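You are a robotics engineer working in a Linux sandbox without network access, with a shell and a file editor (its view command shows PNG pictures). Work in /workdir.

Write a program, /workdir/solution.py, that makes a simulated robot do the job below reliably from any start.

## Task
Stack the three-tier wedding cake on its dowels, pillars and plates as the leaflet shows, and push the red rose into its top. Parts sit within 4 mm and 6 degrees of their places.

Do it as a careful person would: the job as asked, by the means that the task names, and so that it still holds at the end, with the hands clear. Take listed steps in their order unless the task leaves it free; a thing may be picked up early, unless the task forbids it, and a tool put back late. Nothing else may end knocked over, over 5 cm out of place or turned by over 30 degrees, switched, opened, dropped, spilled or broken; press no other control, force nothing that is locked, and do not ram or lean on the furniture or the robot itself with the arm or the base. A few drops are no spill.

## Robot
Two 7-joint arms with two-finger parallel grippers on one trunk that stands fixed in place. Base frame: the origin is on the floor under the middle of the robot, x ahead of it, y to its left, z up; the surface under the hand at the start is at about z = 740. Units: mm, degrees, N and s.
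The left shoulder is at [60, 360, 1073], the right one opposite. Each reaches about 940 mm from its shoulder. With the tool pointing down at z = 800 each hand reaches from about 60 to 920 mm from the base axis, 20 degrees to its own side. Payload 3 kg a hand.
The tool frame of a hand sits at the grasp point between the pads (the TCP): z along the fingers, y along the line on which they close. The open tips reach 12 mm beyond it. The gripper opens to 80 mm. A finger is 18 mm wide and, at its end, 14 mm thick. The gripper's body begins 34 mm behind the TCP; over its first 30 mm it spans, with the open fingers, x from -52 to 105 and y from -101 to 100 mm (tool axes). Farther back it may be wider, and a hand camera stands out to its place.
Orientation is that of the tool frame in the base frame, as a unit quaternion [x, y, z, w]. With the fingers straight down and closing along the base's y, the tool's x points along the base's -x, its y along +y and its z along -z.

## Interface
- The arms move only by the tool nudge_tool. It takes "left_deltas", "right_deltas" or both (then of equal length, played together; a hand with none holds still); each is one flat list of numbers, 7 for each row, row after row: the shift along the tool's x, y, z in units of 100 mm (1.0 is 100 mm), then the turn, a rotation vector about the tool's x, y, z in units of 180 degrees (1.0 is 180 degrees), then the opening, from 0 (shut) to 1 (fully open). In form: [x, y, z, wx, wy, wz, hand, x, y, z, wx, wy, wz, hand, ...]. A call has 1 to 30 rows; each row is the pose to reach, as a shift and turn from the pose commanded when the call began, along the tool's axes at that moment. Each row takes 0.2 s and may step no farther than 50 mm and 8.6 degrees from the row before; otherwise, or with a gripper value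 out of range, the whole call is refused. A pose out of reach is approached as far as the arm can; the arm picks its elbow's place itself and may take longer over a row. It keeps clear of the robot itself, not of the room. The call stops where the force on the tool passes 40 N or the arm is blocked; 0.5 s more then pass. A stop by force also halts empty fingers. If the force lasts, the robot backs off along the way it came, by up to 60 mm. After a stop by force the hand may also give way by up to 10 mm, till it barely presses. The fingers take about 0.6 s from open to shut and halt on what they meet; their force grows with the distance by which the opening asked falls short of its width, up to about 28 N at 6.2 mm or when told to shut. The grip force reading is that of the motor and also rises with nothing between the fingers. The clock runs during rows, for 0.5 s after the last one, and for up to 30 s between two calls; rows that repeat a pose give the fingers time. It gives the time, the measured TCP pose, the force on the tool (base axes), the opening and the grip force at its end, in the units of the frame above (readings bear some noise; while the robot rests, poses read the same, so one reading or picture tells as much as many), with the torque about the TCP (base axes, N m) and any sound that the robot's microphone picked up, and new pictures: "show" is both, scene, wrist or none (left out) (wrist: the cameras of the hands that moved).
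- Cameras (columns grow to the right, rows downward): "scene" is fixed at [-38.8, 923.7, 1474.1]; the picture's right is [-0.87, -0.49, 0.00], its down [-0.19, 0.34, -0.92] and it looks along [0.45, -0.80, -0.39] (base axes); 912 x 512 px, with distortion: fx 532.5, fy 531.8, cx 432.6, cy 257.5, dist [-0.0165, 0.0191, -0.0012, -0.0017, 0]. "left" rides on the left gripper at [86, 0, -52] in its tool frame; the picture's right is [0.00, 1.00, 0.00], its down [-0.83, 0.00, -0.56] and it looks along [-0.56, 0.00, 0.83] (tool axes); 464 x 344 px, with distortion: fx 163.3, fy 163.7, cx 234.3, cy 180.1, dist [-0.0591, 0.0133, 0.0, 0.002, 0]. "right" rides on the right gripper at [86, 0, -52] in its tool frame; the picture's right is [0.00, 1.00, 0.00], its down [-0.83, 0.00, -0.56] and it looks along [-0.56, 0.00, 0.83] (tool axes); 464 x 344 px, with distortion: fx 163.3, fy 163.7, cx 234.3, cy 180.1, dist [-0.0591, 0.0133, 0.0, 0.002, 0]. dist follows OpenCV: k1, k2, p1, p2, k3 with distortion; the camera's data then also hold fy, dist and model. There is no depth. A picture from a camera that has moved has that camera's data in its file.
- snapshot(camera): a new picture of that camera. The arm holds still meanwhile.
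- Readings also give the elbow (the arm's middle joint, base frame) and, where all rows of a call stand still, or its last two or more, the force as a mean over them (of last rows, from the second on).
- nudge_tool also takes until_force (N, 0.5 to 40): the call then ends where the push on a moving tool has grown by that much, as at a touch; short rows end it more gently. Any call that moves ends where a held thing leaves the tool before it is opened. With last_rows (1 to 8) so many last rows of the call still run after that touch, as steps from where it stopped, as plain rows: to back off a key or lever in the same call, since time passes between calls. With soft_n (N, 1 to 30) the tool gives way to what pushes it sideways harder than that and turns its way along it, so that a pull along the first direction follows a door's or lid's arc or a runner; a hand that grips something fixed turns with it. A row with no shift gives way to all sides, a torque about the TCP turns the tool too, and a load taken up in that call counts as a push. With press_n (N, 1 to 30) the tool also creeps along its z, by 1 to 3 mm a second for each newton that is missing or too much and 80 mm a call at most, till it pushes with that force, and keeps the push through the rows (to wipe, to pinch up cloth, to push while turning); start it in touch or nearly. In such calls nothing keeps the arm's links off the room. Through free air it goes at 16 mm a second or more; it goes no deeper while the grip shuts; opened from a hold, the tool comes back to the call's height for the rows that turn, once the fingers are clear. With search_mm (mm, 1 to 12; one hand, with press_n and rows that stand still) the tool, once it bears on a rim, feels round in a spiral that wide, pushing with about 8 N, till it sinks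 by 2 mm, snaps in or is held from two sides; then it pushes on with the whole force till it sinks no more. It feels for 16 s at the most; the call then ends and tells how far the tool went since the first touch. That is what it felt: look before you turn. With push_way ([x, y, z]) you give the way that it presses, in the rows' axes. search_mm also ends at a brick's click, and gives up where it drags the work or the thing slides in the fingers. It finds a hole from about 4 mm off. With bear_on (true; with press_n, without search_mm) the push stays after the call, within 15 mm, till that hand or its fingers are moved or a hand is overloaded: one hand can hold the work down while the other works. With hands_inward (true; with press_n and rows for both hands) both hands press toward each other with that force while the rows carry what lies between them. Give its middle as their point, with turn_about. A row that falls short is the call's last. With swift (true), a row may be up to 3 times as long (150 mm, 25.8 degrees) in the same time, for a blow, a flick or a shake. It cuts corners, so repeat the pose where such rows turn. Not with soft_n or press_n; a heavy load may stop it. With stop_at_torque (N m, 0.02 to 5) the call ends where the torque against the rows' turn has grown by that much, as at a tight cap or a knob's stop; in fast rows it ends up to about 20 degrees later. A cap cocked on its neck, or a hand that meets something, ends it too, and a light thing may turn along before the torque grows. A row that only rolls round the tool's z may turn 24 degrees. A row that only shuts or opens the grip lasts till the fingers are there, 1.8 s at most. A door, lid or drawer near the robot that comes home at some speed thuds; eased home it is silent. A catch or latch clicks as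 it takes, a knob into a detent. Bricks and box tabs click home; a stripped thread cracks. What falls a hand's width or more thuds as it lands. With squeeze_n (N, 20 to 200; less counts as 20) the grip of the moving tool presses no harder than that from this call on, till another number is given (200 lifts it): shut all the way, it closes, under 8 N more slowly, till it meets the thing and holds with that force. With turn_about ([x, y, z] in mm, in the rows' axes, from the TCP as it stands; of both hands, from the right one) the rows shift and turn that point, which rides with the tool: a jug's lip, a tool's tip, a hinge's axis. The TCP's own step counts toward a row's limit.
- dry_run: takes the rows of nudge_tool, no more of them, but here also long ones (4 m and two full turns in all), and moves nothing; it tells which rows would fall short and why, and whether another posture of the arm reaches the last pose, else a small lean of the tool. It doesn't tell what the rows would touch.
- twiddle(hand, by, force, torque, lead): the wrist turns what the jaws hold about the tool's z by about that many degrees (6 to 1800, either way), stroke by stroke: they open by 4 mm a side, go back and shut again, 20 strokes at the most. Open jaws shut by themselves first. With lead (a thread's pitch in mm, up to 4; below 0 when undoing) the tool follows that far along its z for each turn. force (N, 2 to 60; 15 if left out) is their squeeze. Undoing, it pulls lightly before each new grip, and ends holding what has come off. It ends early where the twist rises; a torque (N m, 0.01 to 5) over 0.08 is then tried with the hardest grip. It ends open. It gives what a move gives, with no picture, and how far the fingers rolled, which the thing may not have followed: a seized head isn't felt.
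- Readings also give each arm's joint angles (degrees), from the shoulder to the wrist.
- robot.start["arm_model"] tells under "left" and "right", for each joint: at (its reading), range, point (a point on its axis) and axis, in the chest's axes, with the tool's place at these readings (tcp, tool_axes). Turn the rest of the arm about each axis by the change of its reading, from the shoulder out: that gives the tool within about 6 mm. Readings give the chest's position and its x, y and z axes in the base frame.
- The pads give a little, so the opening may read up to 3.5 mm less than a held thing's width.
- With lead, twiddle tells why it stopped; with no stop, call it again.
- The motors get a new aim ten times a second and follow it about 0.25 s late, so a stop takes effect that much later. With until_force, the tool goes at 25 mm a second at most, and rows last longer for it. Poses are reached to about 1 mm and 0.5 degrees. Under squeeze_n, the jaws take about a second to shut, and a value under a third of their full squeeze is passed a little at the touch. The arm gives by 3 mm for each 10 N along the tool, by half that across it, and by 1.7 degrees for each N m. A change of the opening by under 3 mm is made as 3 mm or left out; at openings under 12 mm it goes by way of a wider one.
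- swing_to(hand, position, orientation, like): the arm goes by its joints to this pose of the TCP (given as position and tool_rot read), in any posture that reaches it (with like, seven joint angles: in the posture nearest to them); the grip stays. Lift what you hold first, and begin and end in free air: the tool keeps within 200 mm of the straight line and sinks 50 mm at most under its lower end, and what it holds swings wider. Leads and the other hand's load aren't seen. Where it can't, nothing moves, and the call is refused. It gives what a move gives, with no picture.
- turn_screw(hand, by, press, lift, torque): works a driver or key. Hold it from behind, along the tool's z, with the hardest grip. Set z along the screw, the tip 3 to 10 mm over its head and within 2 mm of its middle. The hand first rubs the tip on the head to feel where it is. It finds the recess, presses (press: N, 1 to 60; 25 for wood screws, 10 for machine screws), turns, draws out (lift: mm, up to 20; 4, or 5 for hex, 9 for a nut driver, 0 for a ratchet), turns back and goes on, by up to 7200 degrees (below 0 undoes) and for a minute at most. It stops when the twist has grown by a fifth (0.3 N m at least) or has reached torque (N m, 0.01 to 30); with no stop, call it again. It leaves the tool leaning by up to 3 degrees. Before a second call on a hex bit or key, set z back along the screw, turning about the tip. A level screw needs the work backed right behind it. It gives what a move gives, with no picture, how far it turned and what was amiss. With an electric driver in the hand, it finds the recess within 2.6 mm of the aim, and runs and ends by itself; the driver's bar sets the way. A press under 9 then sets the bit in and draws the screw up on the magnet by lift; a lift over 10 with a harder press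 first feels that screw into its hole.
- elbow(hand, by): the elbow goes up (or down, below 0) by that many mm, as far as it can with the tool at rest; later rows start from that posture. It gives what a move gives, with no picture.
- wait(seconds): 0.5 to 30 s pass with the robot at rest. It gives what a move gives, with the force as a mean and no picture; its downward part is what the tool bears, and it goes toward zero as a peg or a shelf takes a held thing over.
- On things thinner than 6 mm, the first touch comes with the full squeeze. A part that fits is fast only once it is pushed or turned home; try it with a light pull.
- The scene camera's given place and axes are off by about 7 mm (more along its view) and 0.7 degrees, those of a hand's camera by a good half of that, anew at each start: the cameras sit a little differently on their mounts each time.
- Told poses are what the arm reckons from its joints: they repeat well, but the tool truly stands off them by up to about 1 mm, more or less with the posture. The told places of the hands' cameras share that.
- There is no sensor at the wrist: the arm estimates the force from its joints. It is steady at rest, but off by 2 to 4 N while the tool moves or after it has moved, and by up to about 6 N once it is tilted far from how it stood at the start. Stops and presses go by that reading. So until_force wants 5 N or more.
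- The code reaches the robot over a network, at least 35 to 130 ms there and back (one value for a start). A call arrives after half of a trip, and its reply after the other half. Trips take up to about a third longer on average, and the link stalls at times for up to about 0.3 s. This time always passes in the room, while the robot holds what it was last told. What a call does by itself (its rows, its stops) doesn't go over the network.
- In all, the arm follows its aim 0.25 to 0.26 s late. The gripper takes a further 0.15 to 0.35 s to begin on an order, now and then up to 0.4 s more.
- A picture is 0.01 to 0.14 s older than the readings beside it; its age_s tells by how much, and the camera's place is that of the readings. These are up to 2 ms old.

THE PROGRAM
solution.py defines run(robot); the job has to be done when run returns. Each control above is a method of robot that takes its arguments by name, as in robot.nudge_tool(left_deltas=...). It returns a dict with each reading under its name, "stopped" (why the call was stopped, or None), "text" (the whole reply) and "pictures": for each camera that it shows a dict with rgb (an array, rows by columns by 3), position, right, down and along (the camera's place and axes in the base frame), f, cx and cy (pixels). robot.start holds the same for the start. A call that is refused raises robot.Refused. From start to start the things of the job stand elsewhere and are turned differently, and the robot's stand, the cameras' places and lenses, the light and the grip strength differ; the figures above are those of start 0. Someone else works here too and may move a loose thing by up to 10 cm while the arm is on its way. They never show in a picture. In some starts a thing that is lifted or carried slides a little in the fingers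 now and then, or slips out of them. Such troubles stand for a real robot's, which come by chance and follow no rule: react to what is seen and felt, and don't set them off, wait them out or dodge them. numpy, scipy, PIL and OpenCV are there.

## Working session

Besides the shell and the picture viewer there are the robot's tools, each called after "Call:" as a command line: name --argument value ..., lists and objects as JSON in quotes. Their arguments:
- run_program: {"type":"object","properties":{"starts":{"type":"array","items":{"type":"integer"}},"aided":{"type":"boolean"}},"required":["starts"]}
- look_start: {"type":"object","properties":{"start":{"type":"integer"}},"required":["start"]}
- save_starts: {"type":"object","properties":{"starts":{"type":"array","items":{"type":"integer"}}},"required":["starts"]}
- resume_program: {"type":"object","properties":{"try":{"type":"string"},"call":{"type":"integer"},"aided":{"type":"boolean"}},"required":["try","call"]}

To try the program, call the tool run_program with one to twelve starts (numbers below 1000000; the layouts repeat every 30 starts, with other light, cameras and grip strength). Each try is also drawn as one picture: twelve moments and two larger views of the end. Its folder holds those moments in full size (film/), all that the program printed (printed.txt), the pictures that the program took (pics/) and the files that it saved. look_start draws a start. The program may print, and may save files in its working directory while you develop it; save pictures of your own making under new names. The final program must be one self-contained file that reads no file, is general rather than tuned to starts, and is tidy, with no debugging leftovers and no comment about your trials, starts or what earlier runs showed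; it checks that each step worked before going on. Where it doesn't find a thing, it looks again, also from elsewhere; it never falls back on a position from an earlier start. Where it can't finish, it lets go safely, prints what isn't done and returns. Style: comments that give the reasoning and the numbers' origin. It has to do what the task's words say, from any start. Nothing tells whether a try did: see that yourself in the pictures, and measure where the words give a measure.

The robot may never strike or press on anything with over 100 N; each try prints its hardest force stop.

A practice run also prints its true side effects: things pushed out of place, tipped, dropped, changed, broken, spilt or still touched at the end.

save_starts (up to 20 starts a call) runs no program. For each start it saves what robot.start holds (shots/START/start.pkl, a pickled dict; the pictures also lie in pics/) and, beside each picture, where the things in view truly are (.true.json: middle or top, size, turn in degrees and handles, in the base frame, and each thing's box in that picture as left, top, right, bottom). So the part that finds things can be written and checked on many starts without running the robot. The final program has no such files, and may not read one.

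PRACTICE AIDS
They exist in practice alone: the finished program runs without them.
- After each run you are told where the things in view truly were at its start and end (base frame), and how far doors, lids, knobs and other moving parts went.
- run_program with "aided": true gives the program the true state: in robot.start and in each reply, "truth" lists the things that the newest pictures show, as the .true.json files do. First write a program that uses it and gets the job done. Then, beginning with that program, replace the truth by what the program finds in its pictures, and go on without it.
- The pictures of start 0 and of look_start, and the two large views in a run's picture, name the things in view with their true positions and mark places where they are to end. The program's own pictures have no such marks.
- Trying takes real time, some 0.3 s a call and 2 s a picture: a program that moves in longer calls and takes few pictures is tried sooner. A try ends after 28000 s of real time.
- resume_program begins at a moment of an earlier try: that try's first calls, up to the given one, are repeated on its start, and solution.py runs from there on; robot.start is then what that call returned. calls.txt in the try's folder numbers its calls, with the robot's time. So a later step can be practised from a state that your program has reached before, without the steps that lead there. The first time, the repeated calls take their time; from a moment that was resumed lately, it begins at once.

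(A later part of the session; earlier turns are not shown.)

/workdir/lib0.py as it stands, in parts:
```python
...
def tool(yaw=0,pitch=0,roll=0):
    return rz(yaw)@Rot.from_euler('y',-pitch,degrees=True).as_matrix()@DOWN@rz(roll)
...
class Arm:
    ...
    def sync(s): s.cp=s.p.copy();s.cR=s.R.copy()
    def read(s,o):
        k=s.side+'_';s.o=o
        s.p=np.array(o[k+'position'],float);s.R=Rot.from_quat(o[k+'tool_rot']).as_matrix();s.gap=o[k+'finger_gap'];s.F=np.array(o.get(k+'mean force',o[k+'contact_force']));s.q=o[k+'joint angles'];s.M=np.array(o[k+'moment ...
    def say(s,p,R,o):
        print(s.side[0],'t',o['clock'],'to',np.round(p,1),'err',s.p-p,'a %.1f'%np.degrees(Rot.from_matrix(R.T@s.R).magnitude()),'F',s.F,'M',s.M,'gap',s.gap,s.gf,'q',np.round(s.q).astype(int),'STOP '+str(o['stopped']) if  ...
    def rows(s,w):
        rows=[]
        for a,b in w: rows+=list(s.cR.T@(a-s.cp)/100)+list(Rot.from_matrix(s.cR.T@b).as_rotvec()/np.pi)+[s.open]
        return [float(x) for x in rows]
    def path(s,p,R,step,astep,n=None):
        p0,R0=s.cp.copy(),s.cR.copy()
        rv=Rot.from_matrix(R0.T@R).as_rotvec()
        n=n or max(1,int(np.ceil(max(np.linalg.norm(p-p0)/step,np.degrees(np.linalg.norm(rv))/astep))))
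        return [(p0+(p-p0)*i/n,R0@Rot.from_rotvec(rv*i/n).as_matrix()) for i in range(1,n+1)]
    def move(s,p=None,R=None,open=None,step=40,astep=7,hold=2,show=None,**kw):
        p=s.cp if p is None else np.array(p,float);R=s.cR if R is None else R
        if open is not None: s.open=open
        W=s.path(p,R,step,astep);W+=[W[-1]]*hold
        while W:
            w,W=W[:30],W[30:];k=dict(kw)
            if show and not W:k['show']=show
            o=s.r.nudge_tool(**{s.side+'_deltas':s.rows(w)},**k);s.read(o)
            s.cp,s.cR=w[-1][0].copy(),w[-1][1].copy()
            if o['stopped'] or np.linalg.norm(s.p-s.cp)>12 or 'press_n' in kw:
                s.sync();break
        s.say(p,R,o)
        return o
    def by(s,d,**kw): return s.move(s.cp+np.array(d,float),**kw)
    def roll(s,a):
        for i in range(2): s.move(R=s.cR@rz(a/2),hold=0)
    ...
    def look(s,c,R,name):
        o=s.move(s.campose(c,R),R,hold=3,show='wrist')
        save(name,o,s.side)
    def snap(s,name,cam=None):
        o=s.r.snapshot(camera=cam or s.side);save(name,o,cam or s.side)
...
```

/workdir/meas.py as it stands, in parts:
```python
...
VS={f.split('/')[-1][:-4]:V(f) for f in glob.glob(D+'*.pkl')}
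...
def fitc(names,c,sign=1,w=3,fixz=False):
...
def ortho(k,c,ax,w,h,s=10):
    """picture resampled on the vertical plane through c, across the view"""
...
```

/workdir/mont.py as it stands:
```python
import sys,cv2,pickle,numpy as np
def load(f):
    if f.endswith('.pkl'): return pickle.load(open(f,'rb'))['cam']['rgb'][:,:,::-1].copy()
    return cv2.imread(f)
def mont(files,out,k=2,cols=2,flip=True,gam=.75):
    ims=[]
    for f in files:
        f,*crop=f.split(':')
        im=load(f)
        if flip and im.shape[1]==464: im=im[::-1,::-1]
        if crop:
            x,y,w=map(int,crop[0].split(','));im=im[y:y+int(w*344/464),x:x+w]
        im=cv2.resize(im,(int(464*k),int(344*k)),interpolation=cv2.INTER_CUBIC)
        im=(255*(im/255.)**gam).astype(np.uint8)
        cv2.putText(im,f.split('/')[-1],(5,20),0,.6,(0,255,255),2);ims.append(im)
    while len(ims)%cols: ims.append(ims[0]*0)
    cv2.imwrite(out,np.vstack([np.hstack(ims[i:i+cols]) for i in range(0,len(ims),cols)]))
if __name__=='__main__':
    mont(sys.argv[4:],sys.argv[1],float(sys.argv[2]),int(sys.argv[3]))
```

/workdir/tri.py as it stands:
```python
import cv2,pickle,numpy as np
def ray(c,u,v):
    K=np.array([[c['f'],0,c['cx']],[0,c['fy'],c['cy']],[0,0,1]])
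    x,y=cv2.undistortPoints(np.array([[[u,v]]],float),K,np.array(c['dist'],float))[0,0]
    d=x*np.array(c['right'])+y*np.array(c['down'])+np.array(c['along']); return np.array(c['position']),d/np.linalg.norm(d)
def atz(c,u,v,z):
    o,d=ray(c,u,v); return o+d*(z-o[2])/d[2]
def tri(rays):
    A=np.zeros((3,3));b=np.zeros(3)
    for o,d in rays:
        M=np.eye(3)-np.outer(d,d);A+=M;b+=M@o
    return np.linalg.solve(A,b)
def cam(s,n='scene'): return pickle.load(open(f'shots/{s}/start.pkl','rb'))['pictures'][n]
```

```bash
cd /workdir; python3 - <<'E'
from meas import *
import tri
rs=[]
for k,g in (('l7',(1644-1392,499-344)),('l8',(95,847-688)),('l4',(155,556-344)),('l2',(1253-928,135))):
    v=VS[k];u=np.array([463-g[0],343-g[1]]);im=v.rgb.mean(2)[u[1]-4:u[1]+5,u[0]-4:u[0]+5];w=np.clip(np.median(im)*.92-im,0,None);yy,xx=np.mgrid[-4:5,-4:5]
    p,d=v.ray([u[0]+(w*xx).sum()/w.sum(),u[1]+(w*yy).sum()/w.sum()]);rs.append((p,d[0]))
c=tri.tri(rs);print(c)
fitc(['l7','l8','l4','l2'],[c[0],c[1],c[2]-3,32],w=3)
fitc(['l7','l8'],[c[0],c[1],c[2],2],-1,w=2,fixz=True)
a=ortho('m0',[860.6,374,770],0,75,22);b=ortho('m2',[700,319,775],0,100,25,7.5);c_=ortho('s0',[829,-255,770],0,100,22,7.5);d=ortho('s1',[630,-320,790],0,37.5,30,10);e=ortho('m0',[c[0],c[1],780],0,37.5,30,10)
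cv2.imwrite('v/a.png',cv2.resize(np.vstack([a,b,c_,np.hstack([d,e])]),None,fx=.8,fy=.8,interpolation=cv2.INTER_AREA))
v=VS['r7'];m=(v.rgb[...,0].astype(int)>1.8*v.rgb[...,1]+5);rs=[]
for k in('r7','r6','r0','s1'):
    v=VS[k];m=(v.rgb[...,0].astype(int)>2*v.rgb[...,1].astype(int)+5);yy,xx=np.nonzero(m);p,d=v.ray([np.median(xx),np.median(yy)]);rs.append((p,d[0]))
print('rose',tri.tri(rs))
E
```

```text
[865.61 238.9  803.77]
['l7', 'l8', 'l4', 'l2'] [865.47 238.75 800.67  33.2 ] mad 0.24 360
['l7', 'l8'] [865.57 238.81 803.77   2.55] mad 0.08 181
m0 cam [823.4  535.23 791.26] e [-0.97 -0.22  0.  ]
m2 cam [703.66 519.59 775.67] e [-1.    0.02  0.  ]
s0 cam [ 797.99 -467.92  775.04] e [ 0.99 -0.14  0.  ]
s1 cam [ 626.79 -487.79  785.06] e [ 1.   -0.02  0.  ]
m0 cam [823.4  535.23 791.26] e [-0.99 -0.14  0.  ]
rose [ 631.38 -315.56  797.42]
```

View /workdir/v/a.png

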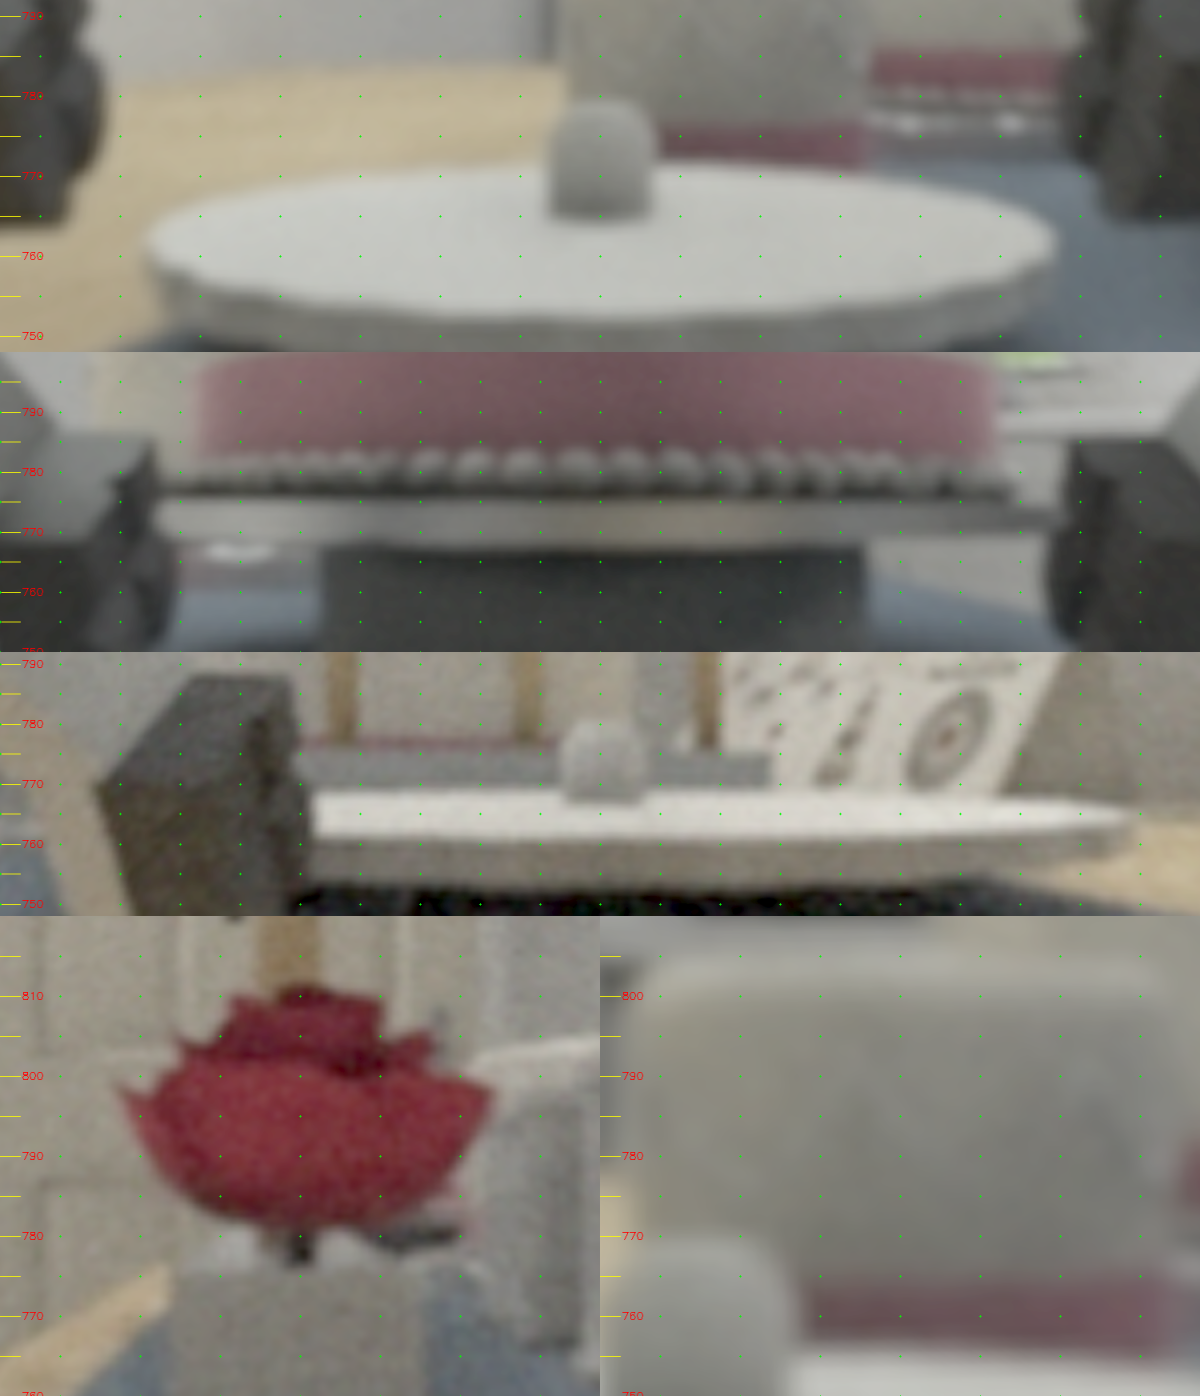

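```bash
cd /workdir; cat > reach.py <<'E'
from lib0 import *
S={'left':np.array([60,360,1073.]),'right':np.array([60,-360,1073.])}
def wd(side,p,R):
    z=R[:,2];v=np.array(p)-207*z-S[side];a=v@z;return np.hypot(a,np.linalg.norm(v-a*z)-88)
for name,c in(('pick',[700,320,778]),('mid',[700,320,930]),('place',[795,50,935])):
    print(name)
    for psi in(45,55,65,75,85,95):
        e=np.array([np.cos(np.radians(psi)),np.sin(np.radians(psi)),0])
        print(psi,'L',[round(wd('left',c+77*e,tool(psi+180,t))) for t in(0,10,20,30,40)],'R',[round(wd('right',c-77*e,tool(psi,t))) for t in(10,20,30,40,50)])
E
python3 reach.py
```

```text
pick
45 L [613, 639, 667, 697, 727] R [742, 715, 696, 684, 681]
55 L [603, 625, 649, 674, 701] R [743, 717, 697, 686, 682]
65 L [592, 609, 628, 649, 671] R [748, 723, 704, 692, 686]
75 L [580, 591, 605, 622, 639] R [756, 733, 715, 703, 696]
85 L [567, 573, 581, 592, 605] R [768, 747, 732, 720, 713]
95 L [553, 554, 557, 563, 571] R [782, 765, 752, 743, 738]
mid
45 L [610, 638, 666, 695, 723] R [736, 704, 677, 658, 646]
55 L [600, 623, 647, 672, 696] R [737, 705, 679, 660, 648]
65 L [589, 607, 626, 645, 665] R [742, 712, 687, 667, 655]
75 L [576, 589, 602, 616, 631] R [751, 723, 699, 681, 668]
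85 L [563, 570, 577, 585, 595] R [762, 738, 717, 701, 689]
95 L [550, 550, 551, 553, 557] R [777, 757, 740, 726, 716]
place
45 L [745, 763, 781, 800, 818] R [649, 618, 592, 573, 561]
55 L [733, 744, 757, 770, 783] R [657, 628, 604, 585, 572]
65 L [720, 725, 732, 739, 747] R [668, 643, 621, 604, 592]
75 L [706, 705, 705, 707, 709] R [682, 661, 643, 629, 618]
85 L [693, 686, 680, 675, 672] R [699, 683, 669, 659, 651]
95 L [680, 666, 654, 644, 637] R [717, 707, 698, 692, 688]
```

```bash
cd /workdir; cat >> lib0.py <<'E'
def both(L,Rr,pl,pr,Rl=None,Rr_=None,step=20,astep=5,hold=2,**kw):
    Rl=L.cR if Rl is None else Rl;Rr_=Rr.cR if Rr_ is None else Rr_;pl=np.array(pl,float);pr=np.array(pr,float)
    n=max(len(L.path(pl,Rl,step,astep)),len(Rr.path(pr,Rr_,step,astep)))
    A=L.path(pl,Rl,0,0,n);B=Rr.path(pr,Rr_,0,0,n);A+=[A[-1]]*hold;B+=[B[-1]]*hold
    while A:
        a,A,b,B=A[:30],A[30:],B[:30],B[30:]
        o=L.r.nudge_tool(left_deltas=L.rows(a),right_deltas=Rr.rows(b),**kw)
        for s,w in((L,a),(Rr,b)):
            s.read(o);s.cp,s.cR=w[-1][0].copy(),w[-1][1].copy()
            if o['stopped']:s.sync()
        if o['stopped']:break
    L.say(pl,Rl,o);Rr.say(pr,Rr_,o);return o
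def truth(o,*names):
    for t in o.get('truth',[]):
        if any(n in t['name'] for n in names): print('   T',t['name'],t['centre'],t['yaw'],t['tilt'],t['foot_top_z'])
def ev(a): return np.array([np.cos(np.radians(a)),np.sin(np.radians(a)),0])
Z=np.array([0,0,1.])
E
cat > ex1.py <<'E'
def run(robot):
    L=Arm(robot,'left');Rr=Arm(robot,'right')
    # A: hand extent against the table's front edge
    Rr.move([470,-420,900],tool(0,0),open=0)
    for z in (730,700,680):
        Rr.move([470,-420,z]);Rr.move([570,-420,z],step=4,until_force=6);Rr.move([470,-420,z])
    Rr.move([470,-420,950])
    # C: top tier
    L.move([800,240,950],tool(-9,25),open=1)
    L.move([865.5,239,850]);L.move([865.5,239,792],step=15);L.snap('t0')
    for g in (72,68,65,62,59):
        L.move(open=g/80,hold=4)
    L.by([0,0,40],step=10);L.snap('t1');print(robot.wait(seconds=1)['text']);L.by([0,0,-40],step=10);L.move(open=1,hold=4);L.snap('t2');L.by([0,0,100])
    # B: middle tier
    c=np.array([700,320,772.]);g=50;a=np.sqrt(76.5**2-(g/2)**2)
    def pose(yaw,th,out=0,up=0):
        R=tool(yaw,th);return c-ev(yaw)*(a+out)+Z*up-R@[-9,0,6],R
    L.open=Rr.open=g/80
    L.move(*pose(258,30,15,150));Rr.move([600,100,950],tool(50,30));Rr.move(*pose(70,32,15,150))
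    both(L,Rr,pose(258,30,15,0)[0],pose(70,32,15,0)[0]);L.snap('a0');Rr.snap('b0');L.snap('s0','scene')
    for out in (4,2,0):
        both(L,Rr,pose(258,30,out,0)[0],pose(70,32,out,0)[0],step=2)
    L.snap('a1');Rr.snap('b1')
    for up in (3,6,12,30):
        o=both(L,Rr,pose(258,30,0,up)[0],pose(70,32,0,up)[0],step=3,show='wrist');truth(o,'middle')
    L.snap('a2');Rr.snap('b2');L.snap('s2','scene')
    o=both(L,Rr,pose(258,30,0,160)[0],pose(70,32,0,160)[0],step=10,show='wrist');truth(o,'middle')
    o=both(L,Rr,pose(258,30,0,-1)[0],pose(70,32,0,-1)[0],step=10,show='wrist');truth(o,'middle')
    o=both(L,Rr,pose(258,30,15,0)[0],pose(70,32,15,0)[0],step=3,show='wrist');truth(o,'middle')
    both(L,Rr,pose(258,30,15,150)[0],pose(70,32,15,150)[0])
E
cat lib0.py ex1.py > solution.py
```

```text
(no output)
```

Call:
run_program --starts '[3]' --aided true

```text
start 3: the program ran to its end; ended at 83 s after 50 calls; force stops 0; side effects: none; picture: runs/005_start3/film.png
truly, at the start (base frame, mm): bottom cake tier middle [795.0, 50.0, 796.0], turned -90.0 degrees; long cake dowel middle [630.0, -115.0, 814.0], turned -90.0 degrees; long cake pillar middle [697.0, -115.0, 780.0], turned -90.0 degrees; long cake dowel middle [630.0, -163.0, 814.0], turned -90.0 degrees; long cake pillar middle [697.0, -177.0, 780.0], turned -90.0 degrees; long cake dowel middle [630.0, -211.0, 814.0], turned -90.0 degrees; long cake pillar middle [697.0, -239.0, 780.0], turned -90.0 degrees; long cake dowel middle [630.0, -259.0, 814.0], turned -90.0 degrees; long cake pillar middle [697.0, -301.0, 780.0], turned -90.0 degrees; large separator plate middle [830.0, -255.0, 765.0], turned -90.0 degrees; middle cake tier middle [700.0, 320.0, 808.0], turned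 -90.0 degrees; short cake dowel middle [780.0, -115.0, 797.0], turned -90.0 degrees; short cake pillar middle [630.0, 110.0, 772.0], turned -90.0 degrees; short cake dowel middle [830.0, -115.0, 797.0], turned -90.0 degrees; short cake pillar middle [630.0, 50.0, 772.0], turned -90.0 degrees; short cake dowel middle [880.0, -115.0, 797.0], turned -90.0 degrees
truly, at the end (base frame, mm): bottom cake tier middle [795.0, 50.0, 796.0], turned -90.0 degrees; long cake dowel middle [630.0, -115.0, 814.0], turned -90.0 degrees; long cake dowel middle [630.0, -163.0, 814.0], turned -90.0 degrees; long cake pillar middle [697.0, -177.0, 780.0], turned -90.0 degrees; long cake dowel middle [630.0, -211.0, 814.0], turned -90.0 degrees; long cake pillar middle [697.0, -239.0, 780.0], turned -90.0 degrees; long cake dowel middle [630.0, -259.0, 814.0], turned -90.0 degrees; long cake pillar middle [697.0, -301.0, 780.0], turned -90.0 degrees; large separator plate middle [830.0, -255.0, 765.0], turned -90.0 degrees; middle cake tier middle [699.0, 317.0, 808.0], turned -90.0 degrees; short cake dowel middle [830.0, -115.0, 797.0], turned -90.0 degrees; short cake pillar middle [630.0, 50.0, 772.0], turned -90.0 degrees; short cake dowel middle [880.0, -115.0, 797.0], turned -90.0 degrees; small separator plate middle [860.0, 375.0, 765.0], turned -90.0 degrees; top cake tier middle [865.0, 239.0, 777.0], turned -91.0 degrees; large red sugar rose middle [631.0, -315.0, 783.0], turned -90.0 degrees
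  0.5  -0.3 ] M [ 0.04  0.07 -0.24] gap 50.1 0.0 q [ -44   60   42   89  -11   54 -109] 
r t 66.1 to [671.6 241.9 778.3] err [ 1.83  2.2  12.68] a 3.6 F [ 1.47  7.69 21.31] M [-2.3   0.51 -0.08] gap 50.1 0.0 q [ 33  76  20  50  -7  31 -31] 
   T middle cake tier [699.0, 317.0, 808.0] -90.0 0 [772.0, 844.0]
l t 67.5 to [717.3 401.3 784.7] err [-0.38 -0.18 -0.3 ] a 0.2 F [1.68 0.41 0.47] M [ 0.14  0.06 -0.18] gap 50.1 0.1 q [ -44   60   42   90  -11   54 -109] 
r t 67.5 to [671.6 241.9 784.3] err [1.33 2.1  8.78] a 2.7 F [ 0.47  5.53 14.99] M [-1.59  0.23  0.02] gap 50.1 0.1 q [ 33  75  20  51  -6  30 -31] 
   T middle cake tier [699.0, 317.0, 808.0] -90.0 0 [772.0, 844.0]
l t 69.7 to [717.3 401.3 802.7] err [-0.28 -0.28  0.3 ] a 0.3 F [ 2.24 -0.3  -0.67] M [ 0.22 -0.01 -0.38] gap 50.1 0.0 q [ -45   58   43   91  -10   55 -109] 
r t 69.7 to [671.6 241.9 802.3] err [ 0.53  0.5  -3.32] a 0.2 F [-0.2   1.56 -0.21] M [ 0.07 -0.16  0.  ] gap 50.1 0.1 q [ 31  73  22  56  -6  26 -33] 
   T middle cake tier [699.0, 317.0, 808.0] -90.0 0 [772.0, 844.0]
l t 73.6 to [717.3 401.3 932.7] err [-0.58  0.02 -0.4 ] a 0.3 F [ 2.82 -1.18  0.34] M [ 0.41  0.19 -0.53] gap 50.1 0.1 q [ -49   46   49   91   -5   65 -106] 
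r t 73.6 to [671.6 241.9 932.3] err [ 0.73  0.8  -2.82] a 0.3 F [-1.11  0.17  0.9 ] M [ 0.19 -0.25 -0.18] gap 50.1 0.0 q [ 29  58  23  63  -5  33 -30] 
   T middle cake tier [699.0, 317.0, 808.0] -90.0 0 [772.0, 844.0]
l t 78.0 to [717.3 401.3 771.7] err [-0.68  0.32  0.  ] a 0.3 F [ 1.07 -1.09  0.13] M [ 0.48 -0.04 -0.33] gap 50.1 0.0 q [ -44   61   42   89  -11   53 -109] 
r t 78.0 to [671.6 241.9 771.3] err [ 1.73 -0.3  14.98] a 3.6 F [-0.91  1.99 24.88] M [-2.19  1.07  0.19] gap 50.1 0.2 q [ 33  76  20  50  -6  31 -31] 
   T middle cake tier [699.0, 316.0, 808.0] -90.0 1 [771.0, 845.0]
l t 80.2 to [720.4 416.  772.7] err [-0.39 -0.45  0.6 ] a 0.3 F [ 1.17 -1.66 -0.89] M [ 0.4  -0.13 -0.32] gap 50.1 0.0 q [ -44   62   41   87  -11   55 -110] 
r t 80.2 to [666.4 227.8 772.3] err [ 2.96 -0.61 15.18] a 5.1 F [ 1.93  3.36 25.52] M [-3.04  1.33  0.14] gap 50.1 0.1 q [ 32  72  19  57  -7  29 -30] 
   T middle cake tier [699.0, 317.0, 808.0] -90.0 0 [772.0, 844.0]
l t 82.8 to [720.4 416.  922.7] err [-0.19 -0.25 -0.2 ] a 0.2 F [ 1.21 -0.03  0.58] M [ 0.02  0.03 -0.14] gap 50.1 0.0 q [ -49   47   48   90   -6   66 -107] 
r t 82.8 to [666.4 227.8 922.3] err [ 0.56  0.99 -2.52] a 0.3 F [0.23 1.45 0.54] M [ 0.09  0.05 -0.03] gap 50.1 0.1 q [ 27  56  24  69  -5  30 -30]
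```

```bash
cd /workdir; D=runs/005_start3; head -42 $D/printed.txt | grep -v -E '^(right_|chest|left_(tool|elb|joint|pos))'| cut -c1-210; python3 mont.py v/a.png 1.3 3 $D/t0.pkl $D/t1.pkl $D/a0.pkl $D/b0.pkl $D/s0.pkl:250,250,300 $D/b1.pkl; sed -n 43,56p $D/printed.txt | grep '^r t' | cut -c1-200
```

```text
r t 2.2 to [ 470. -420.  900.] err [0.1 0.4 0. ] a 0.1 F [ 0.21 -0.86 -0.06] M [0.05 0.2  0.12] gap 0.0 32.3 q [ -4  -4  -4 153   0  31  -8] 
r t 4.2 to [ 470. -420.  730.] err [0.4 0.4 0.1] a 0.2 F [ 1.16 -0.18 -0.16] M [0.1  0.18 0.17] gap 0.0 32.4 q [ -7  28   0 149   5   4 -12] 
r t 8.7 to [ 570. -420.  730.] err [-29.9  -0.2  -0.1] a 0.2 F [ 0.1 -0.8  1.3] M [-0.02  0.11  0.11] gap 0.0 32.3 q [ -5  32  -2 136   5  12 -11] STOP stopped in row 20 (right hand): the force on the tool chan
r t 10.0 to [ 470. -420.  730.] err [-0.2  0.3  0.2] a 0.1 F [ 0.74 -0.97 -0.29] M [0.22 0.32 0.03] gap 0.0 32.3 q [ -7  28   0 149   5   4 -12] 
r t 11.2 to [ 470. -420.  700.] err [0.4 0.  0.4] a 0.1 F [ 0.84 -0.26 -0.09] M [-0.13  0.06  0.08] gap 0.0 32.4 q [ -8  34   0 146   5   0 -12] 
r t 15.2 to [ 570. -420.  700.] err [-38.6   0.4   0.1] a 0.2 F [ 0.  -1.  -0.6] M [0.04 0.25 0.14] gap 0.0 32.3 q [ -6  37  -1 136   5   7 -11] STOP stopped in row 17 (right hand): the force on the tool change
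r t 16.6 to [ 470. -420.  700.] err [-0.2 -0.1  0.5] a 0.2 F [0.21 0.62 0.1 ] M [0.   0.26 0.14] gap 0.0 33.0 q [ -8  33   0 146   5   0 -12] 
r t 17.8 to [ 470. -420.  680.] err [ 0.1 -0.1 -0.1] a 0.1 F [ 0.42 -0.59  0.51] M [ 0.05  0.12 -0.01] gap 0.0 32.8 q [ -8  38   0 144   5  -2 -12] 
r t 20.1 to [ 570. -420.  680.] err [-72.6  -0.3  -0.4] a 0.0 F [-1.1 -2.  -1.1] M [ 0.23 -0.09  0.06] gap 0.0 32.7 q [ -7  39   0 140   5   1 -12] STOP stopped in row 9 (right hand): the force on the tool chan
r t 21.3 to [ 470. -420.  680.] err [-0.2  0.1  0.2] a 0.2 F [-0.4  -0.83  0.75] M [ 0.22  0.21 -0.01] gap 0.0 32.5 q [ -8  37   0 145   5  -2 -12] 
r t 23.6 to [ 470. -420.  950.] err [0.4 1.4 0.7] a 0.3 F [-1.62 -0.69  0.66] M [ 0.05 -0.08 -0.11] gap 0.0 33.0 q [ -4 -12  -4 152  -1  40  -7] 
l t 26.2 to [800. 240. 950.] err [-0.2  0.2  0. ] a 0.3 F [ 1.92 -0.05 -0.15] M [-0.23  0.14 -0.01] gap 80.1 0.0 q [ 5 33  5 99 -6 24  4] 
l t 27.8 to [865.5 239.  850. ] err [ 0.2  0.3 -0.2] a 0.2 F [ 1.97 -0.23 -0.6 ] M [ 0.06  0.02 -0.17] gap 80.1 0.1 q [ 5 54  4 77 -6 24  3] 
l t 29.6 to [865.5 239.  792. ] err [ 0.4 -0.1  0.3] a 0.2 F [1.01 0.28 0.56] M [-0.03  0.   -0.07] gap 80.1 0.1 q [ 6 61  4 74 -6 20  3] 
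l t 31.6 to [865.5 239.  792. ] err [0.4 0.  0.3] a 0.2 F [0.67 0.51 0.27] M [-0.04  0.   -0.06] gap 72.0 0.1 q [ 6 61  4 74 -6 20  3] 
l t 33.2 to [865.5 239.  792. ] err [0.4 0.  0.3] a 0.2 F [0.71 0.67 0.31] M [-0.03  0.   -0.06] gap 68.0 0.0 q [ 6 61  4 74 -6 20  3] 
l t 34.8 to [865.5 239.  792. ] err [0.4 0.1 0.4] a 0.2 F [0.7  0.75 0.44] M [-0.02 -0.01 -0.04] gap 65.2 1.3 q [ 6 61  4 74 -6 20  3] 
l t 36.0 to [865.5 239.  792. ] err [ 0.3 -0.1  0.6] a 0.2 F [0.67 0.6  0.74] M [-0.11  0.01 -0.05] gap 61.6 2.3 q [ 6 61  4 74 -6 20  3] STOP stopped in row 3 (left hand): the held thing left the tool; the com
l t 37.8 to [865.8 238.9 792.6] err [0.  0.  0.1] a 0.0 F [0.9  0.3  0.88] M [ 0.02  0.   -0.07] gap 59.4 3.1 q [ 6 61  4 74 -6 20  3] 
l t 39.6 to [865.8 238.9 832.6] err [-0.1  0.6  0.2] a 0.1 F [-0.28 -1.79 -1.66] M [ 0.26 -0.09  0.14] gap 59.4 3.0 q [ 5 56  4 76 -6 23  3] 
clock: 41.2
left_contact_force: [0.2, -2.2, -1.5]
left_mean force: [0.19, -2.11, -1.54]
left_moment: [0.26, -0.08, 0.14]
left_finger_gap: 59.4
left_grasp_force: 2.7
l t 43.0 to [865.8 238.9 792.6] err [ 0.1 -0.2  0.1] a 0.1 F [ 0.12 -1.58 -0.13] M [0.16 0.06 0.04] gap 59.4 3.5 q [ 6 61  4 74 -6 20  3] 
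r t 54.2 to [600. 100. 950.] err [ 0.8  1.1 -1.6] a 0.4 F [0.74 0.19 0.65] M [ 0.29 -0.11  0.02] gap 50.1 0.0 q [ 26  28  14 112  -2  13 -11] 
r t 56.0 to [666.4 227.8 922.3] err [ 0.86  1.29 -3.02] a 0.3 F [ 0.56  2.68 -0.97] M [-0.15  0.07  0.02] gap 50.1 0.1 q [ 27  56  24  69  -5  30 -31] 
r t 58.5 to [666.4 227.8 772.3] err [ 2.76 -0.11 18.98] a 5.1 F [ 0.4   4.05 30.29] M [-3.36  1.17  0.06] gap 50.1 0.1 q [ 32  71  18  58  -7  29 -30] 
r t 61.0 to [670.2 238.1 772.3] err [ 2.49  0.86 18.18] a 4.7 F [ 2.6   6.56 26.62] M [-2.89  0.99  0.09] gap 50.1 0.1 q [ 33  74  19  51  -7  31 -30] 
r t 62.4 to [670.9 240.  772.3] err [ 2.31  1.58 17.98] a 4.6 F [ 3.26  8.15 26.91] M [-2.78  0.87  0.05] gap 50.1 0.0 q [ 34  75  19  50  -7  32 -30] 
r t 63.6 to [671.6 241.9 772.3] err [ 2.13  1.3  17.18] a 4.5 F [ 1.3  10.06 27.3 ] M [-2.89  0.59 -0.13] gap 50.1 0.0 q [ 34  76  19  49  -7  32 -30] 
```

View /workdir/v/a.png

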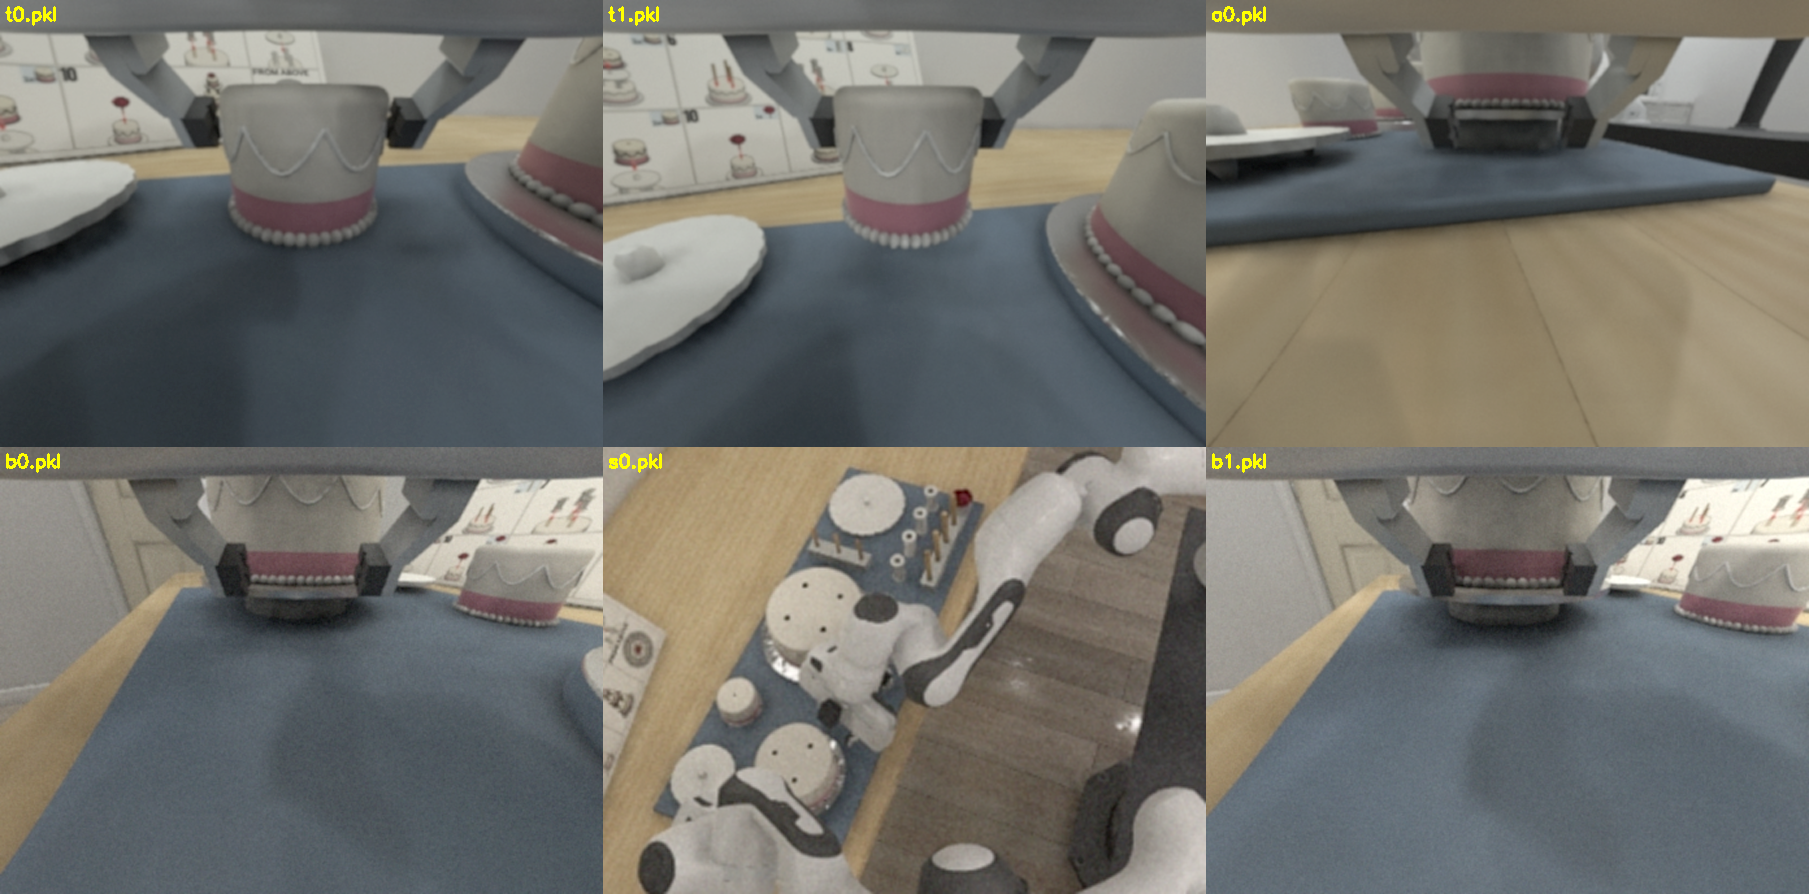

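```bash
cd /workdir; cat > ex1.py <<'E'
def run(robot):
    Rr=Arm(robot,'right');Rr.say=lambda *a:None
    Rr.move([760,-520,900],tool(-10,0),open=0)
    def probe(th,roll,z0):
        R=tool(-10,th,roll);Rr.sync();Rr.move([800,-520,850],R);Rr.sync();Rr.move([800,-520,z0],R);Rr.sync();F0=Rr.F
        o=Rr.move([800,-520,735],step=4,until_force=6)
        print('pitch',th,'roll',roll,'TCP above table %.1f'%(Rr.p[2]-740),Rr.F-F0,np.round(Rr.q),(o['stopped'] or '')[:150]);Rr.sync();Rr.by([0,0,60])
    for th in (0,20,25,30,35,40,50): probe(th,0,820)
    Rr.move([800,-520,880],tool(-10,20));Rr.roll(-180)
    for th in (30,40,50,60): probe(th,-180,820)
    Rr.move([600,-460,900],tool(0,0,-180));Rr.move([470,-460,900]);Rr.sync()
    for z in (700,692,684,676,668,660,640):
        Rr.move([400,-460,z],tool(0,0,-180));Rr.sync();Rr.move([420,-460,z]);o=Rr.move([570,-460,z],step=5,until_force=6);print('+x side, tool z to',z-740,'x',549-Rr.p[0]);Rr.sync();Rr.move([400,-460,z])
    Rr.move([450,-460,900]);Rr.roll(180)
    for z in (700,696,692,688,684,680,660,640):
        Rr.move([450,-460,z],tool(0,0));Rr.sync();Rr.move([470,-460,z]);o=Rr.move([570,-460,z],step=5,until_force=6);print('-x side, tool z to',z-740,'x',Rr.p[0]-549);Rr.sync();Rr.move([450,-460,z])
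    Rr.move([450,-460,900])
E
cat lib0.py ex1.py > solution.py
```

```text
(no output)
```

Call:
run_program --starts '[3]'

```text
start 3: the program ran to its end; ended at 211 s after 114 calls; force stops 0; side effects: none; picture: runs/006_start3/film.png
truly, at the start (base frame, mm): bottom cake tier middle [795.0, 50.0, 796.0], turned -90.0 degrees; long cake dowel middle [630.0, -115.0, 814.0], turned -90.0 degrees; long cake pillar middle [697.0, -115.0, 780.0], turned -90.0 degrees; long cake dowel middle [630.0, -163.0, 814.0], turned -90.0 degrees; long cake pillar middle [697.0, -177.0, 780.0], turned -90.0 degrees; long cake dowel middle [630.0, -211.0, 814.0], turned -90.0 degrees; long cake pillar middle [697.0, -239.0, 780.0], turned -90.0 degrees; long cake dowel middle [630.0, -259.0, 814.0], turned -90.0 degrees; long cake pillar middle [697.0, -301.0, 780.0], turned -90.0 degrees; large separator plate middle [830.0, -255.0, 765.0], turned -90.0 degrees; middle cake tier middle [700.0, 320.0, 808.0], turned -90.0 degrees; short cake dowel middle [780.0, -115.0, 797.0], turned -90.0 degrees; short cake pillar middle [630.0, 110.0, 772.0], turned -90.0 degrees; short cake dowel middle [830.0, -115.0, 797.0], turned -90.0 degrees; short cake pillar middle [630.0, 50.0, 772.0], turned -90.0 degrees; short cake dowel middle [880.0, -115.0, 797.0], turned -90.0 degrees
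truly, at the end (base frame, mm): bottom cake tier middle [795.0, 50.0, 796.0], turned -90.0 degrees; long cake dowel middle [630.0, -115.0, 814.0], turned -90.0 degrees; long cake pillar middle [697.0, -115.0, 780.0], turned -90.0 degrees; long cake dowel middle [630.0, -163.0, 814.0], turned -90.0 degrees; long cake pillar middle [697.0, -177.0, 780.0], turned -90.0 degrees; long cake dowel middle [630.0, -211.0, 814.0], turned -90.0 degrees; long cake pillar middle [697.0, -239.0, 780.0], turned -90.0 degrees; long cake dowel middle [630.0, -259.0, 814.0], turned -90.0 degrees; long cake pillar middle [697.0, -301.0, 780.0], turned -90.0 degrees; large separator plate middle [830.0, -255.0, 765.0], turned -90.0 degrees; middle cake tier middle [700.0, 320.0, 808.0], turned -90.0 degrees; short cake dowel middle [780.0, -115.0, 797.0], turned -90.0 degrees; short cake pillar middle [630.0, 110.0, 772.0], turned -90.0 degrees; short cake dowel middle [830.0, -115.0, 797.0], turned -90.0 degrees; short cake pillar middle [630.0, 50.0, 772.0], turned -90.0 degrees; short cake dowel middle [880.0, -115.0, 797.0], turned -90.0 degrees
, as far along as 
pitch 30 roll 0 TCP above table 15.4 [-1.85  1.48  0.59] [-12.  57.   1.  92.   6.   1.  -8.] stopped in row 19 (right hand): the force on the tool changed by as much as was asked; the commanded pose now lies on the row's line, as far along as 
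pitch 35 roll 0 TCP above table 15.4 [-1.68  0.02 -1.6 ] [-14.  58.   3.  94.   5.  -6.  -9.] stopped in row 19 (right hand): the force on the tool changed by as much as was asked; the commanded pose now lies on the row's line, as far along as 
pitch 40 roll 0 TCP above table 23.9 [-1.05 -1.07  1.81] [-15.  58.   4.  96.   4. -13.  -9.] stopped in row 17 (right hand): the force on the tool changed by as much as was asked; the commanded pose now lies on the row's line, as far along as 
pitch 50 roll 0 TCP above table 41.6 [-0.34 -0.7   0.29] [-18.  59.   7.  98.   2. -26.  -9.] stopped in row 12 (right hand): the force on the tool changed by as much as was asked; the commanded pose now lies on the row's line, as far along as 
pitch 30 roll -180 TCP above table 15.9 [-0.97 -0.82  0.88] [ -29.   59.   15.   88.  -53.    7. -144.] stopped in row 19 (right hand): the force on the tool changed by as much as was asked; the commanded pose now lies on the row's line, as far along as 
pitch 40 roll -180 TCP above table 15.2 [0.66 0.06 1.15] [ -11.   61.  -12.   87.  -56.  -14. -123.] stopped in row 19 (right hand): the force on the tool changed by as much as was asked; the commanded pose now lies on the row's line, as far along as 
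pitch 50 roll -180 TCP above table 14.3 [ 2.17  1.04 -1.07] [   6.   70.  -34.   89.  -34.  -33. -123.] stopped in row 20 (right hand): the force on the tool changed by as much as was asked; the commanded pose now lies on the row's line, as far along as 
pitch 60 roll -180 TCP above table 83.6 [ 0.1 -1.2  0. ] [ -20.   56.    9.  101.    1.  -33. -190.] 
+x side, tool z to -40 x 17.799999999999955
+x side, tool z to -48 x 19.799999999999955
+x side, tool z to -56 x 98.89999999999998
+x side, tool z to -64 x 104.60000000000002
+x side, tool z to -72 x 108.30000000000001
+x side, tool z to -80 x 108.80000000000001
+x side, tool z to -100 x 108.19999999999999
-x side, tool z to -40 x -17.399999999999977
-x side, tool z to -44 x -17.399999999999977
-x side, tool z to -48 x -51.5
-x side, tool z to -52 x -51.5
-x side, tool z to -56 x -51.30000000000001
-x side, tool z to -60 x -51.39999999999998
-x side, tool z to -80 x -51.80000000000001
-x side, tool z to -100 x -51.10000000000002
```

```bash
cd /workdir; python3 - <<'E'
s=open('lib0.py').read()
s=s.replace("""        s.say(p,R,o)
        return o
    def by""","""        if free and not o['stopped']:
            s.cp=s.cp+.4*(s.p-s.cp);s.cR=s.cR@Rot.from_rotvec(.4*Rot.from_matrix(s.cR.T@s.R).as_rotvec()).as_matrix()
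        s.say(p,R,o)
        return o
    def by""").replace("hold=2,show=None,**kw):\n        p=s.cp","hold=2,show=None,free=False,**kw):\n        p=s.cp").replace("'STOP '+str(o['stopped'])","'STOP '+str(o['stopped'])[:90]")
open('lib0.py','w').write(s)
E
cat > ex1.py <<'E'
def run(robot):
    A=Arm(robot,'right')
    A.move([630,-115,930],tool(12,30),open=.35,free=True);A.snap('d0')
    A.move([629.5,-115,862],tool(12,30),step=20);A.snap('d1');A.move(open=0,hold=4);A.snap('d2')
    A.by([0,0,40],step=10);A.by([0,0,60],free=True);A.snap('d3')
    h=np.array([830.7,13.2,842]);R=tool(25,30)
    A.move(h+[0,0,108+15],R,free=True);A.move(h+[0,0,108+5],R,free=True);A.snap('d4')
    for dx,dy in((3,0),(2,0),(0,2),(0,-2),(-2,0),(0,0)):
        A.move(h+[dx,dy,108+4],R,free=True);A.snap(f'e{dx}{dy}');A.move(h+[dx,dy,108-10],R,step=2,until_force=6);A.snap(f'f{dx}{dy}')
        if (dx,dy)!=(0,0):A.by([0,0,14])
    for k in range(5):
        o=A.by([0,0,-18],step=4,until_force=12)
        if o['stopped']:break
    A.snap('d5');A.move(open=.35,hold=3);o=A.by([0,0,60],show='wrist',free=True);truth(o,'long cake dowel');A.snap('d6')
    A.move([697,-115,930],tool(12,30),open=.55,free=True);A.snap('p0');A.move([696.5,-115,795],tool(12,30),step=20);A.snap('p1');A.move(open=0,hold=4);A.snap('p2');A.by([0,0,140],free=True)
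    A.move(h+[0,0,45+50],R,free=True);A.snap('p3');A.move(h+[0,0,45+42],R,free=True);A.snap('p4')
    for k in range(5):
        o=A.by([0,0,-12],step=3,until_force=8)
        if o['stopped']:break
    A.snap('p5');A.move(open=.55,hold=3);o=A.by([0,0,60],show='wrist',free=True);truth(o,'long cake pillar');A.snap('p6')
    A.move([800,-255,950],tool(8,25),open=.4,free=True);A.move([829.3,-255,830],tool(8,25),free=True);A.snap('q0');A.move([829.3,-255,770],tool(8,25),step=4,until_force=6);A.by([0,0,1.5]);A.snap('q1');A.move(open=0,hold=4);A.by([0,0,10],step=5);A.snap('q2');o=A.by([0,0,100],show='wrist');truth(o,'plate');A.snap('q3')
    L=Arm(robot,'left');A.move([700,-100,990],tool(25,25),free=True);L.move([600,100,1000],tool(-50,30),free=True);L.look([600,100,935],tool(-63,40),'q4');L.look([600,100,960],tool(-63,35),'q5');L.snap('q6','scene');truth(robot.snapshot(camera='scene'),'plate')
E
cat lib0.py ex1.py > solution.py
```

```text
(no output)
```

Call:
run_program --starts '[3]' --aided true

```text
start 3: the program ran to its end; ended at 93 s after 83 calls; force stops 0; side effects: bottom tier broken; large separator is still touched; picture: runs/007_start3/film.png
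truly, at the start (base frame, mm): bottom cake tier middle [795.0, 50.0, 796.0], turned -90.0 degrees; long cake dowel middle [630.0, -115.0, 814.0], turned -90.0 degrees; long cake pillar middle [697.0, -115.0, 780.0], turned -90.0 degrees; long cake dowel middle [630.0, -163.0, 814.0], turned -90.0 degrees; long cake pillar middle [697.0, -177.0, 780.0], turned -90.0 degrees; long cake dowel middle [630.0, -211.0, 814.0], turned -90.0 degrees; long cake pillar middle [697.0, -239.0, 780.0], turned -90.0 degrees; long cake dowel middle [630.0, -259.0, 814.0], turned -90.0 degrees; long cake pillar middle [697.0, -301.0, 780.0], turned -90.0 degrees; large separator plate middle [830.0, -255.0, 765.0], turned -90.0 degrees; middle cake tier middle [700.0, 320.0, 808.0], turned -90.0 degrees; short cake dowel middle [780.0, -115.0, 797.0], turned -90.0 degrees; short cake pillar middle [630.0, 110.0, 772.0], turned -90.0 degrees; short cake dowel middle [830.0, -115.0, 797.0], turned -90.0 degrees; short cake pillar middle [630.0, 50.0, 772.0], turned -90.0 degrees; short cake dowel middle [880.0, -115.0, 797.0], turned -90.0 degrees
truly, at the end (base frame, mm): bottom cake tier middle [795.0, 50.0, 795.0], turned -90.0 degrees; long cake dowel middle [831.0, 12.0, 824.0], turned -75.0 degrees; long cake pillar middle [823.0, 8.0, 905.0], turned -74.0 degrees; long cake dowel middle [630.0, -163.0, 814.0], turned -90.0 degrees; long cake pillar middle [697.0, -177.0, 780.0], turned -90.0 degrees; long cake dowel middle [630.0, -211.0, 814.0], turned -90.0 degrees; long cake pillar middle [697.0, -239.0, 780.0], turned -90.0 degrees; long cake dowel middle [630.0, -259.0, 814.0], turned -90.0 degrees; long cake pillar middle [697.0, -301.0, 780.0], turned -90.0 degrees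; large separator plate middle [695.0, -103.0, 967.0], turned -73.0 degrees; middle cake tier middle [700.0, 320.0, 808.0], turned -90.0 degrees; short cake dowel middle [780.0, -115.0, 797.0], turned -90.0 degrees; short cake pillar middle [630.0, 110.0, 772.0], turned -90.0 degrees; short cake dowel middle [830.0, -115.0, 797.0], turned -90.0 degrees; short cake pillar middle [630.0, 50.0, 772.0], turned -90.0 degrees; short cake dowel middle [880.0, -115.0, 797.0], turned -90.0 degrees
 77.9 to [ 829.3 -255.   770. ] err [ 6.6  0.6 16.4] a 1.1 F [-0.7 -0.3  0.8] M [0.12 0.05 0.16] gap 31.9 0.0 q [  0  57   8  84 -19  14  13] STOP stopped in row 17 (right hand): the arm was blocked (forearm on something outside); the co the right forearm leant on something, up to 46 N hardest press of base, trunk or arm so far: 46 N stops so far: 1 stopped in row 17 (right hand): the arm was blocked (forearm on something outside); the commanded pose is now the measured one
r t 79.1 to [ 835.9 -254.4  787.9] err [-0.9  0.2 -1.9] a 0.1 F [-2.32 -0.86  0.91] M [ 0.14 -0.04  0.08] gap 31.9 0.1 q [  0  57   8  85 -19  14  13]  the right forearm leant on something, up to 7 N hardest press of base, trunk or arm so far: 46 N stops so far: 1
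r t 81.1 to [ 835.9 -254.4  787.9] err [-0.8  0.3 -1.7] a 0.2 F [-2.05 -0.6   1.11] M [ 0.06 -0.03  0.06] gap 12.6 42.1 q [  0  56   8  85 -19  14  13]  the right forearm leant on something, up to 6 N hardest press of base, trunk or arm so far: 46 N stops so far: 1
r t 82.5 to [ 835.9 -254.4  797.9] err [-1.   0.2 -2.2] a 0.1 F [-0.57 -1.01 -0.31] M [ 0.32  0.3  -0.02] gap 12.6 41.5 q [  0  55   8  85 -19  14  13]  the right forearm leant on something, up to 5 N hardest press of base, trunk or arm so far: 46 N stops so far: 1
r t 84.1 to [ 835.9 -254.4  897.9] err [-0.6  0.3 -2.4] a 0.2 F [-0.5  -0.94 -0.9 ] M [ 0.08 -0.18  0.19] gap 12.6 41.9 q [ -2  44  11  89 -17  22  11]  hardest press of base, trunk or arm so far: 46 N stops so far: 1
   T large separator plate [830.0, -256.0, 875.0] -90.0 0 [859.0, 890.0]
r t 86.4 to [ 700. -100.  990.] err [-0.2 -0.5 -1.4] a 0.5 F [-1.11 -1.11  0.24] M [0.12 0.02 0.  ] gap 12.6 42.0 q [  1  22  22 112 -15  23   7]  hardest press of base, trunk or arm so far: 46 N stops so far: 1
l t 89.2 to [ 600.  100. 1000.] err [-0.1  0.3 -0.2] a 0.3 F [ 1.19 -0.37 -1.31] M [ 0.11  0.   -0.21] gap 80.1 0.0 q [ 12   6  15 132  34  18 -54]  hardest press of base, trunk or arm so far: 46 N stops so far: 1
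l t 91.0 to [645.1  11.5 950.4] err [ 0.22  0.28 -0.15] a 0.2 F [ 0.75 -0.82 -0.85] M [ 0.11 -0.15 -0.25] gap 80.1 0.1 q [  6  25  27 115  54  14 -84]  hardest press of base, trunk or arm so far: 46 N stops so far: 1
l t 92.3 to [645.5  10.7 966.7] err [ 0.28 -0.26 -0.23] a 0.1 F [ 1.92 -1.19  0.03] M [ 0.29  0.   -0.23] gap 80.1 0.3 q [ 14  22  18 115  41  18 -70]  hardest press of base, trunk or arm so far: 46 N stops so far: 1
   T large separator plate [695.0, -103.0, 967.0] -73.0 1 [951.0, 984.0]
```

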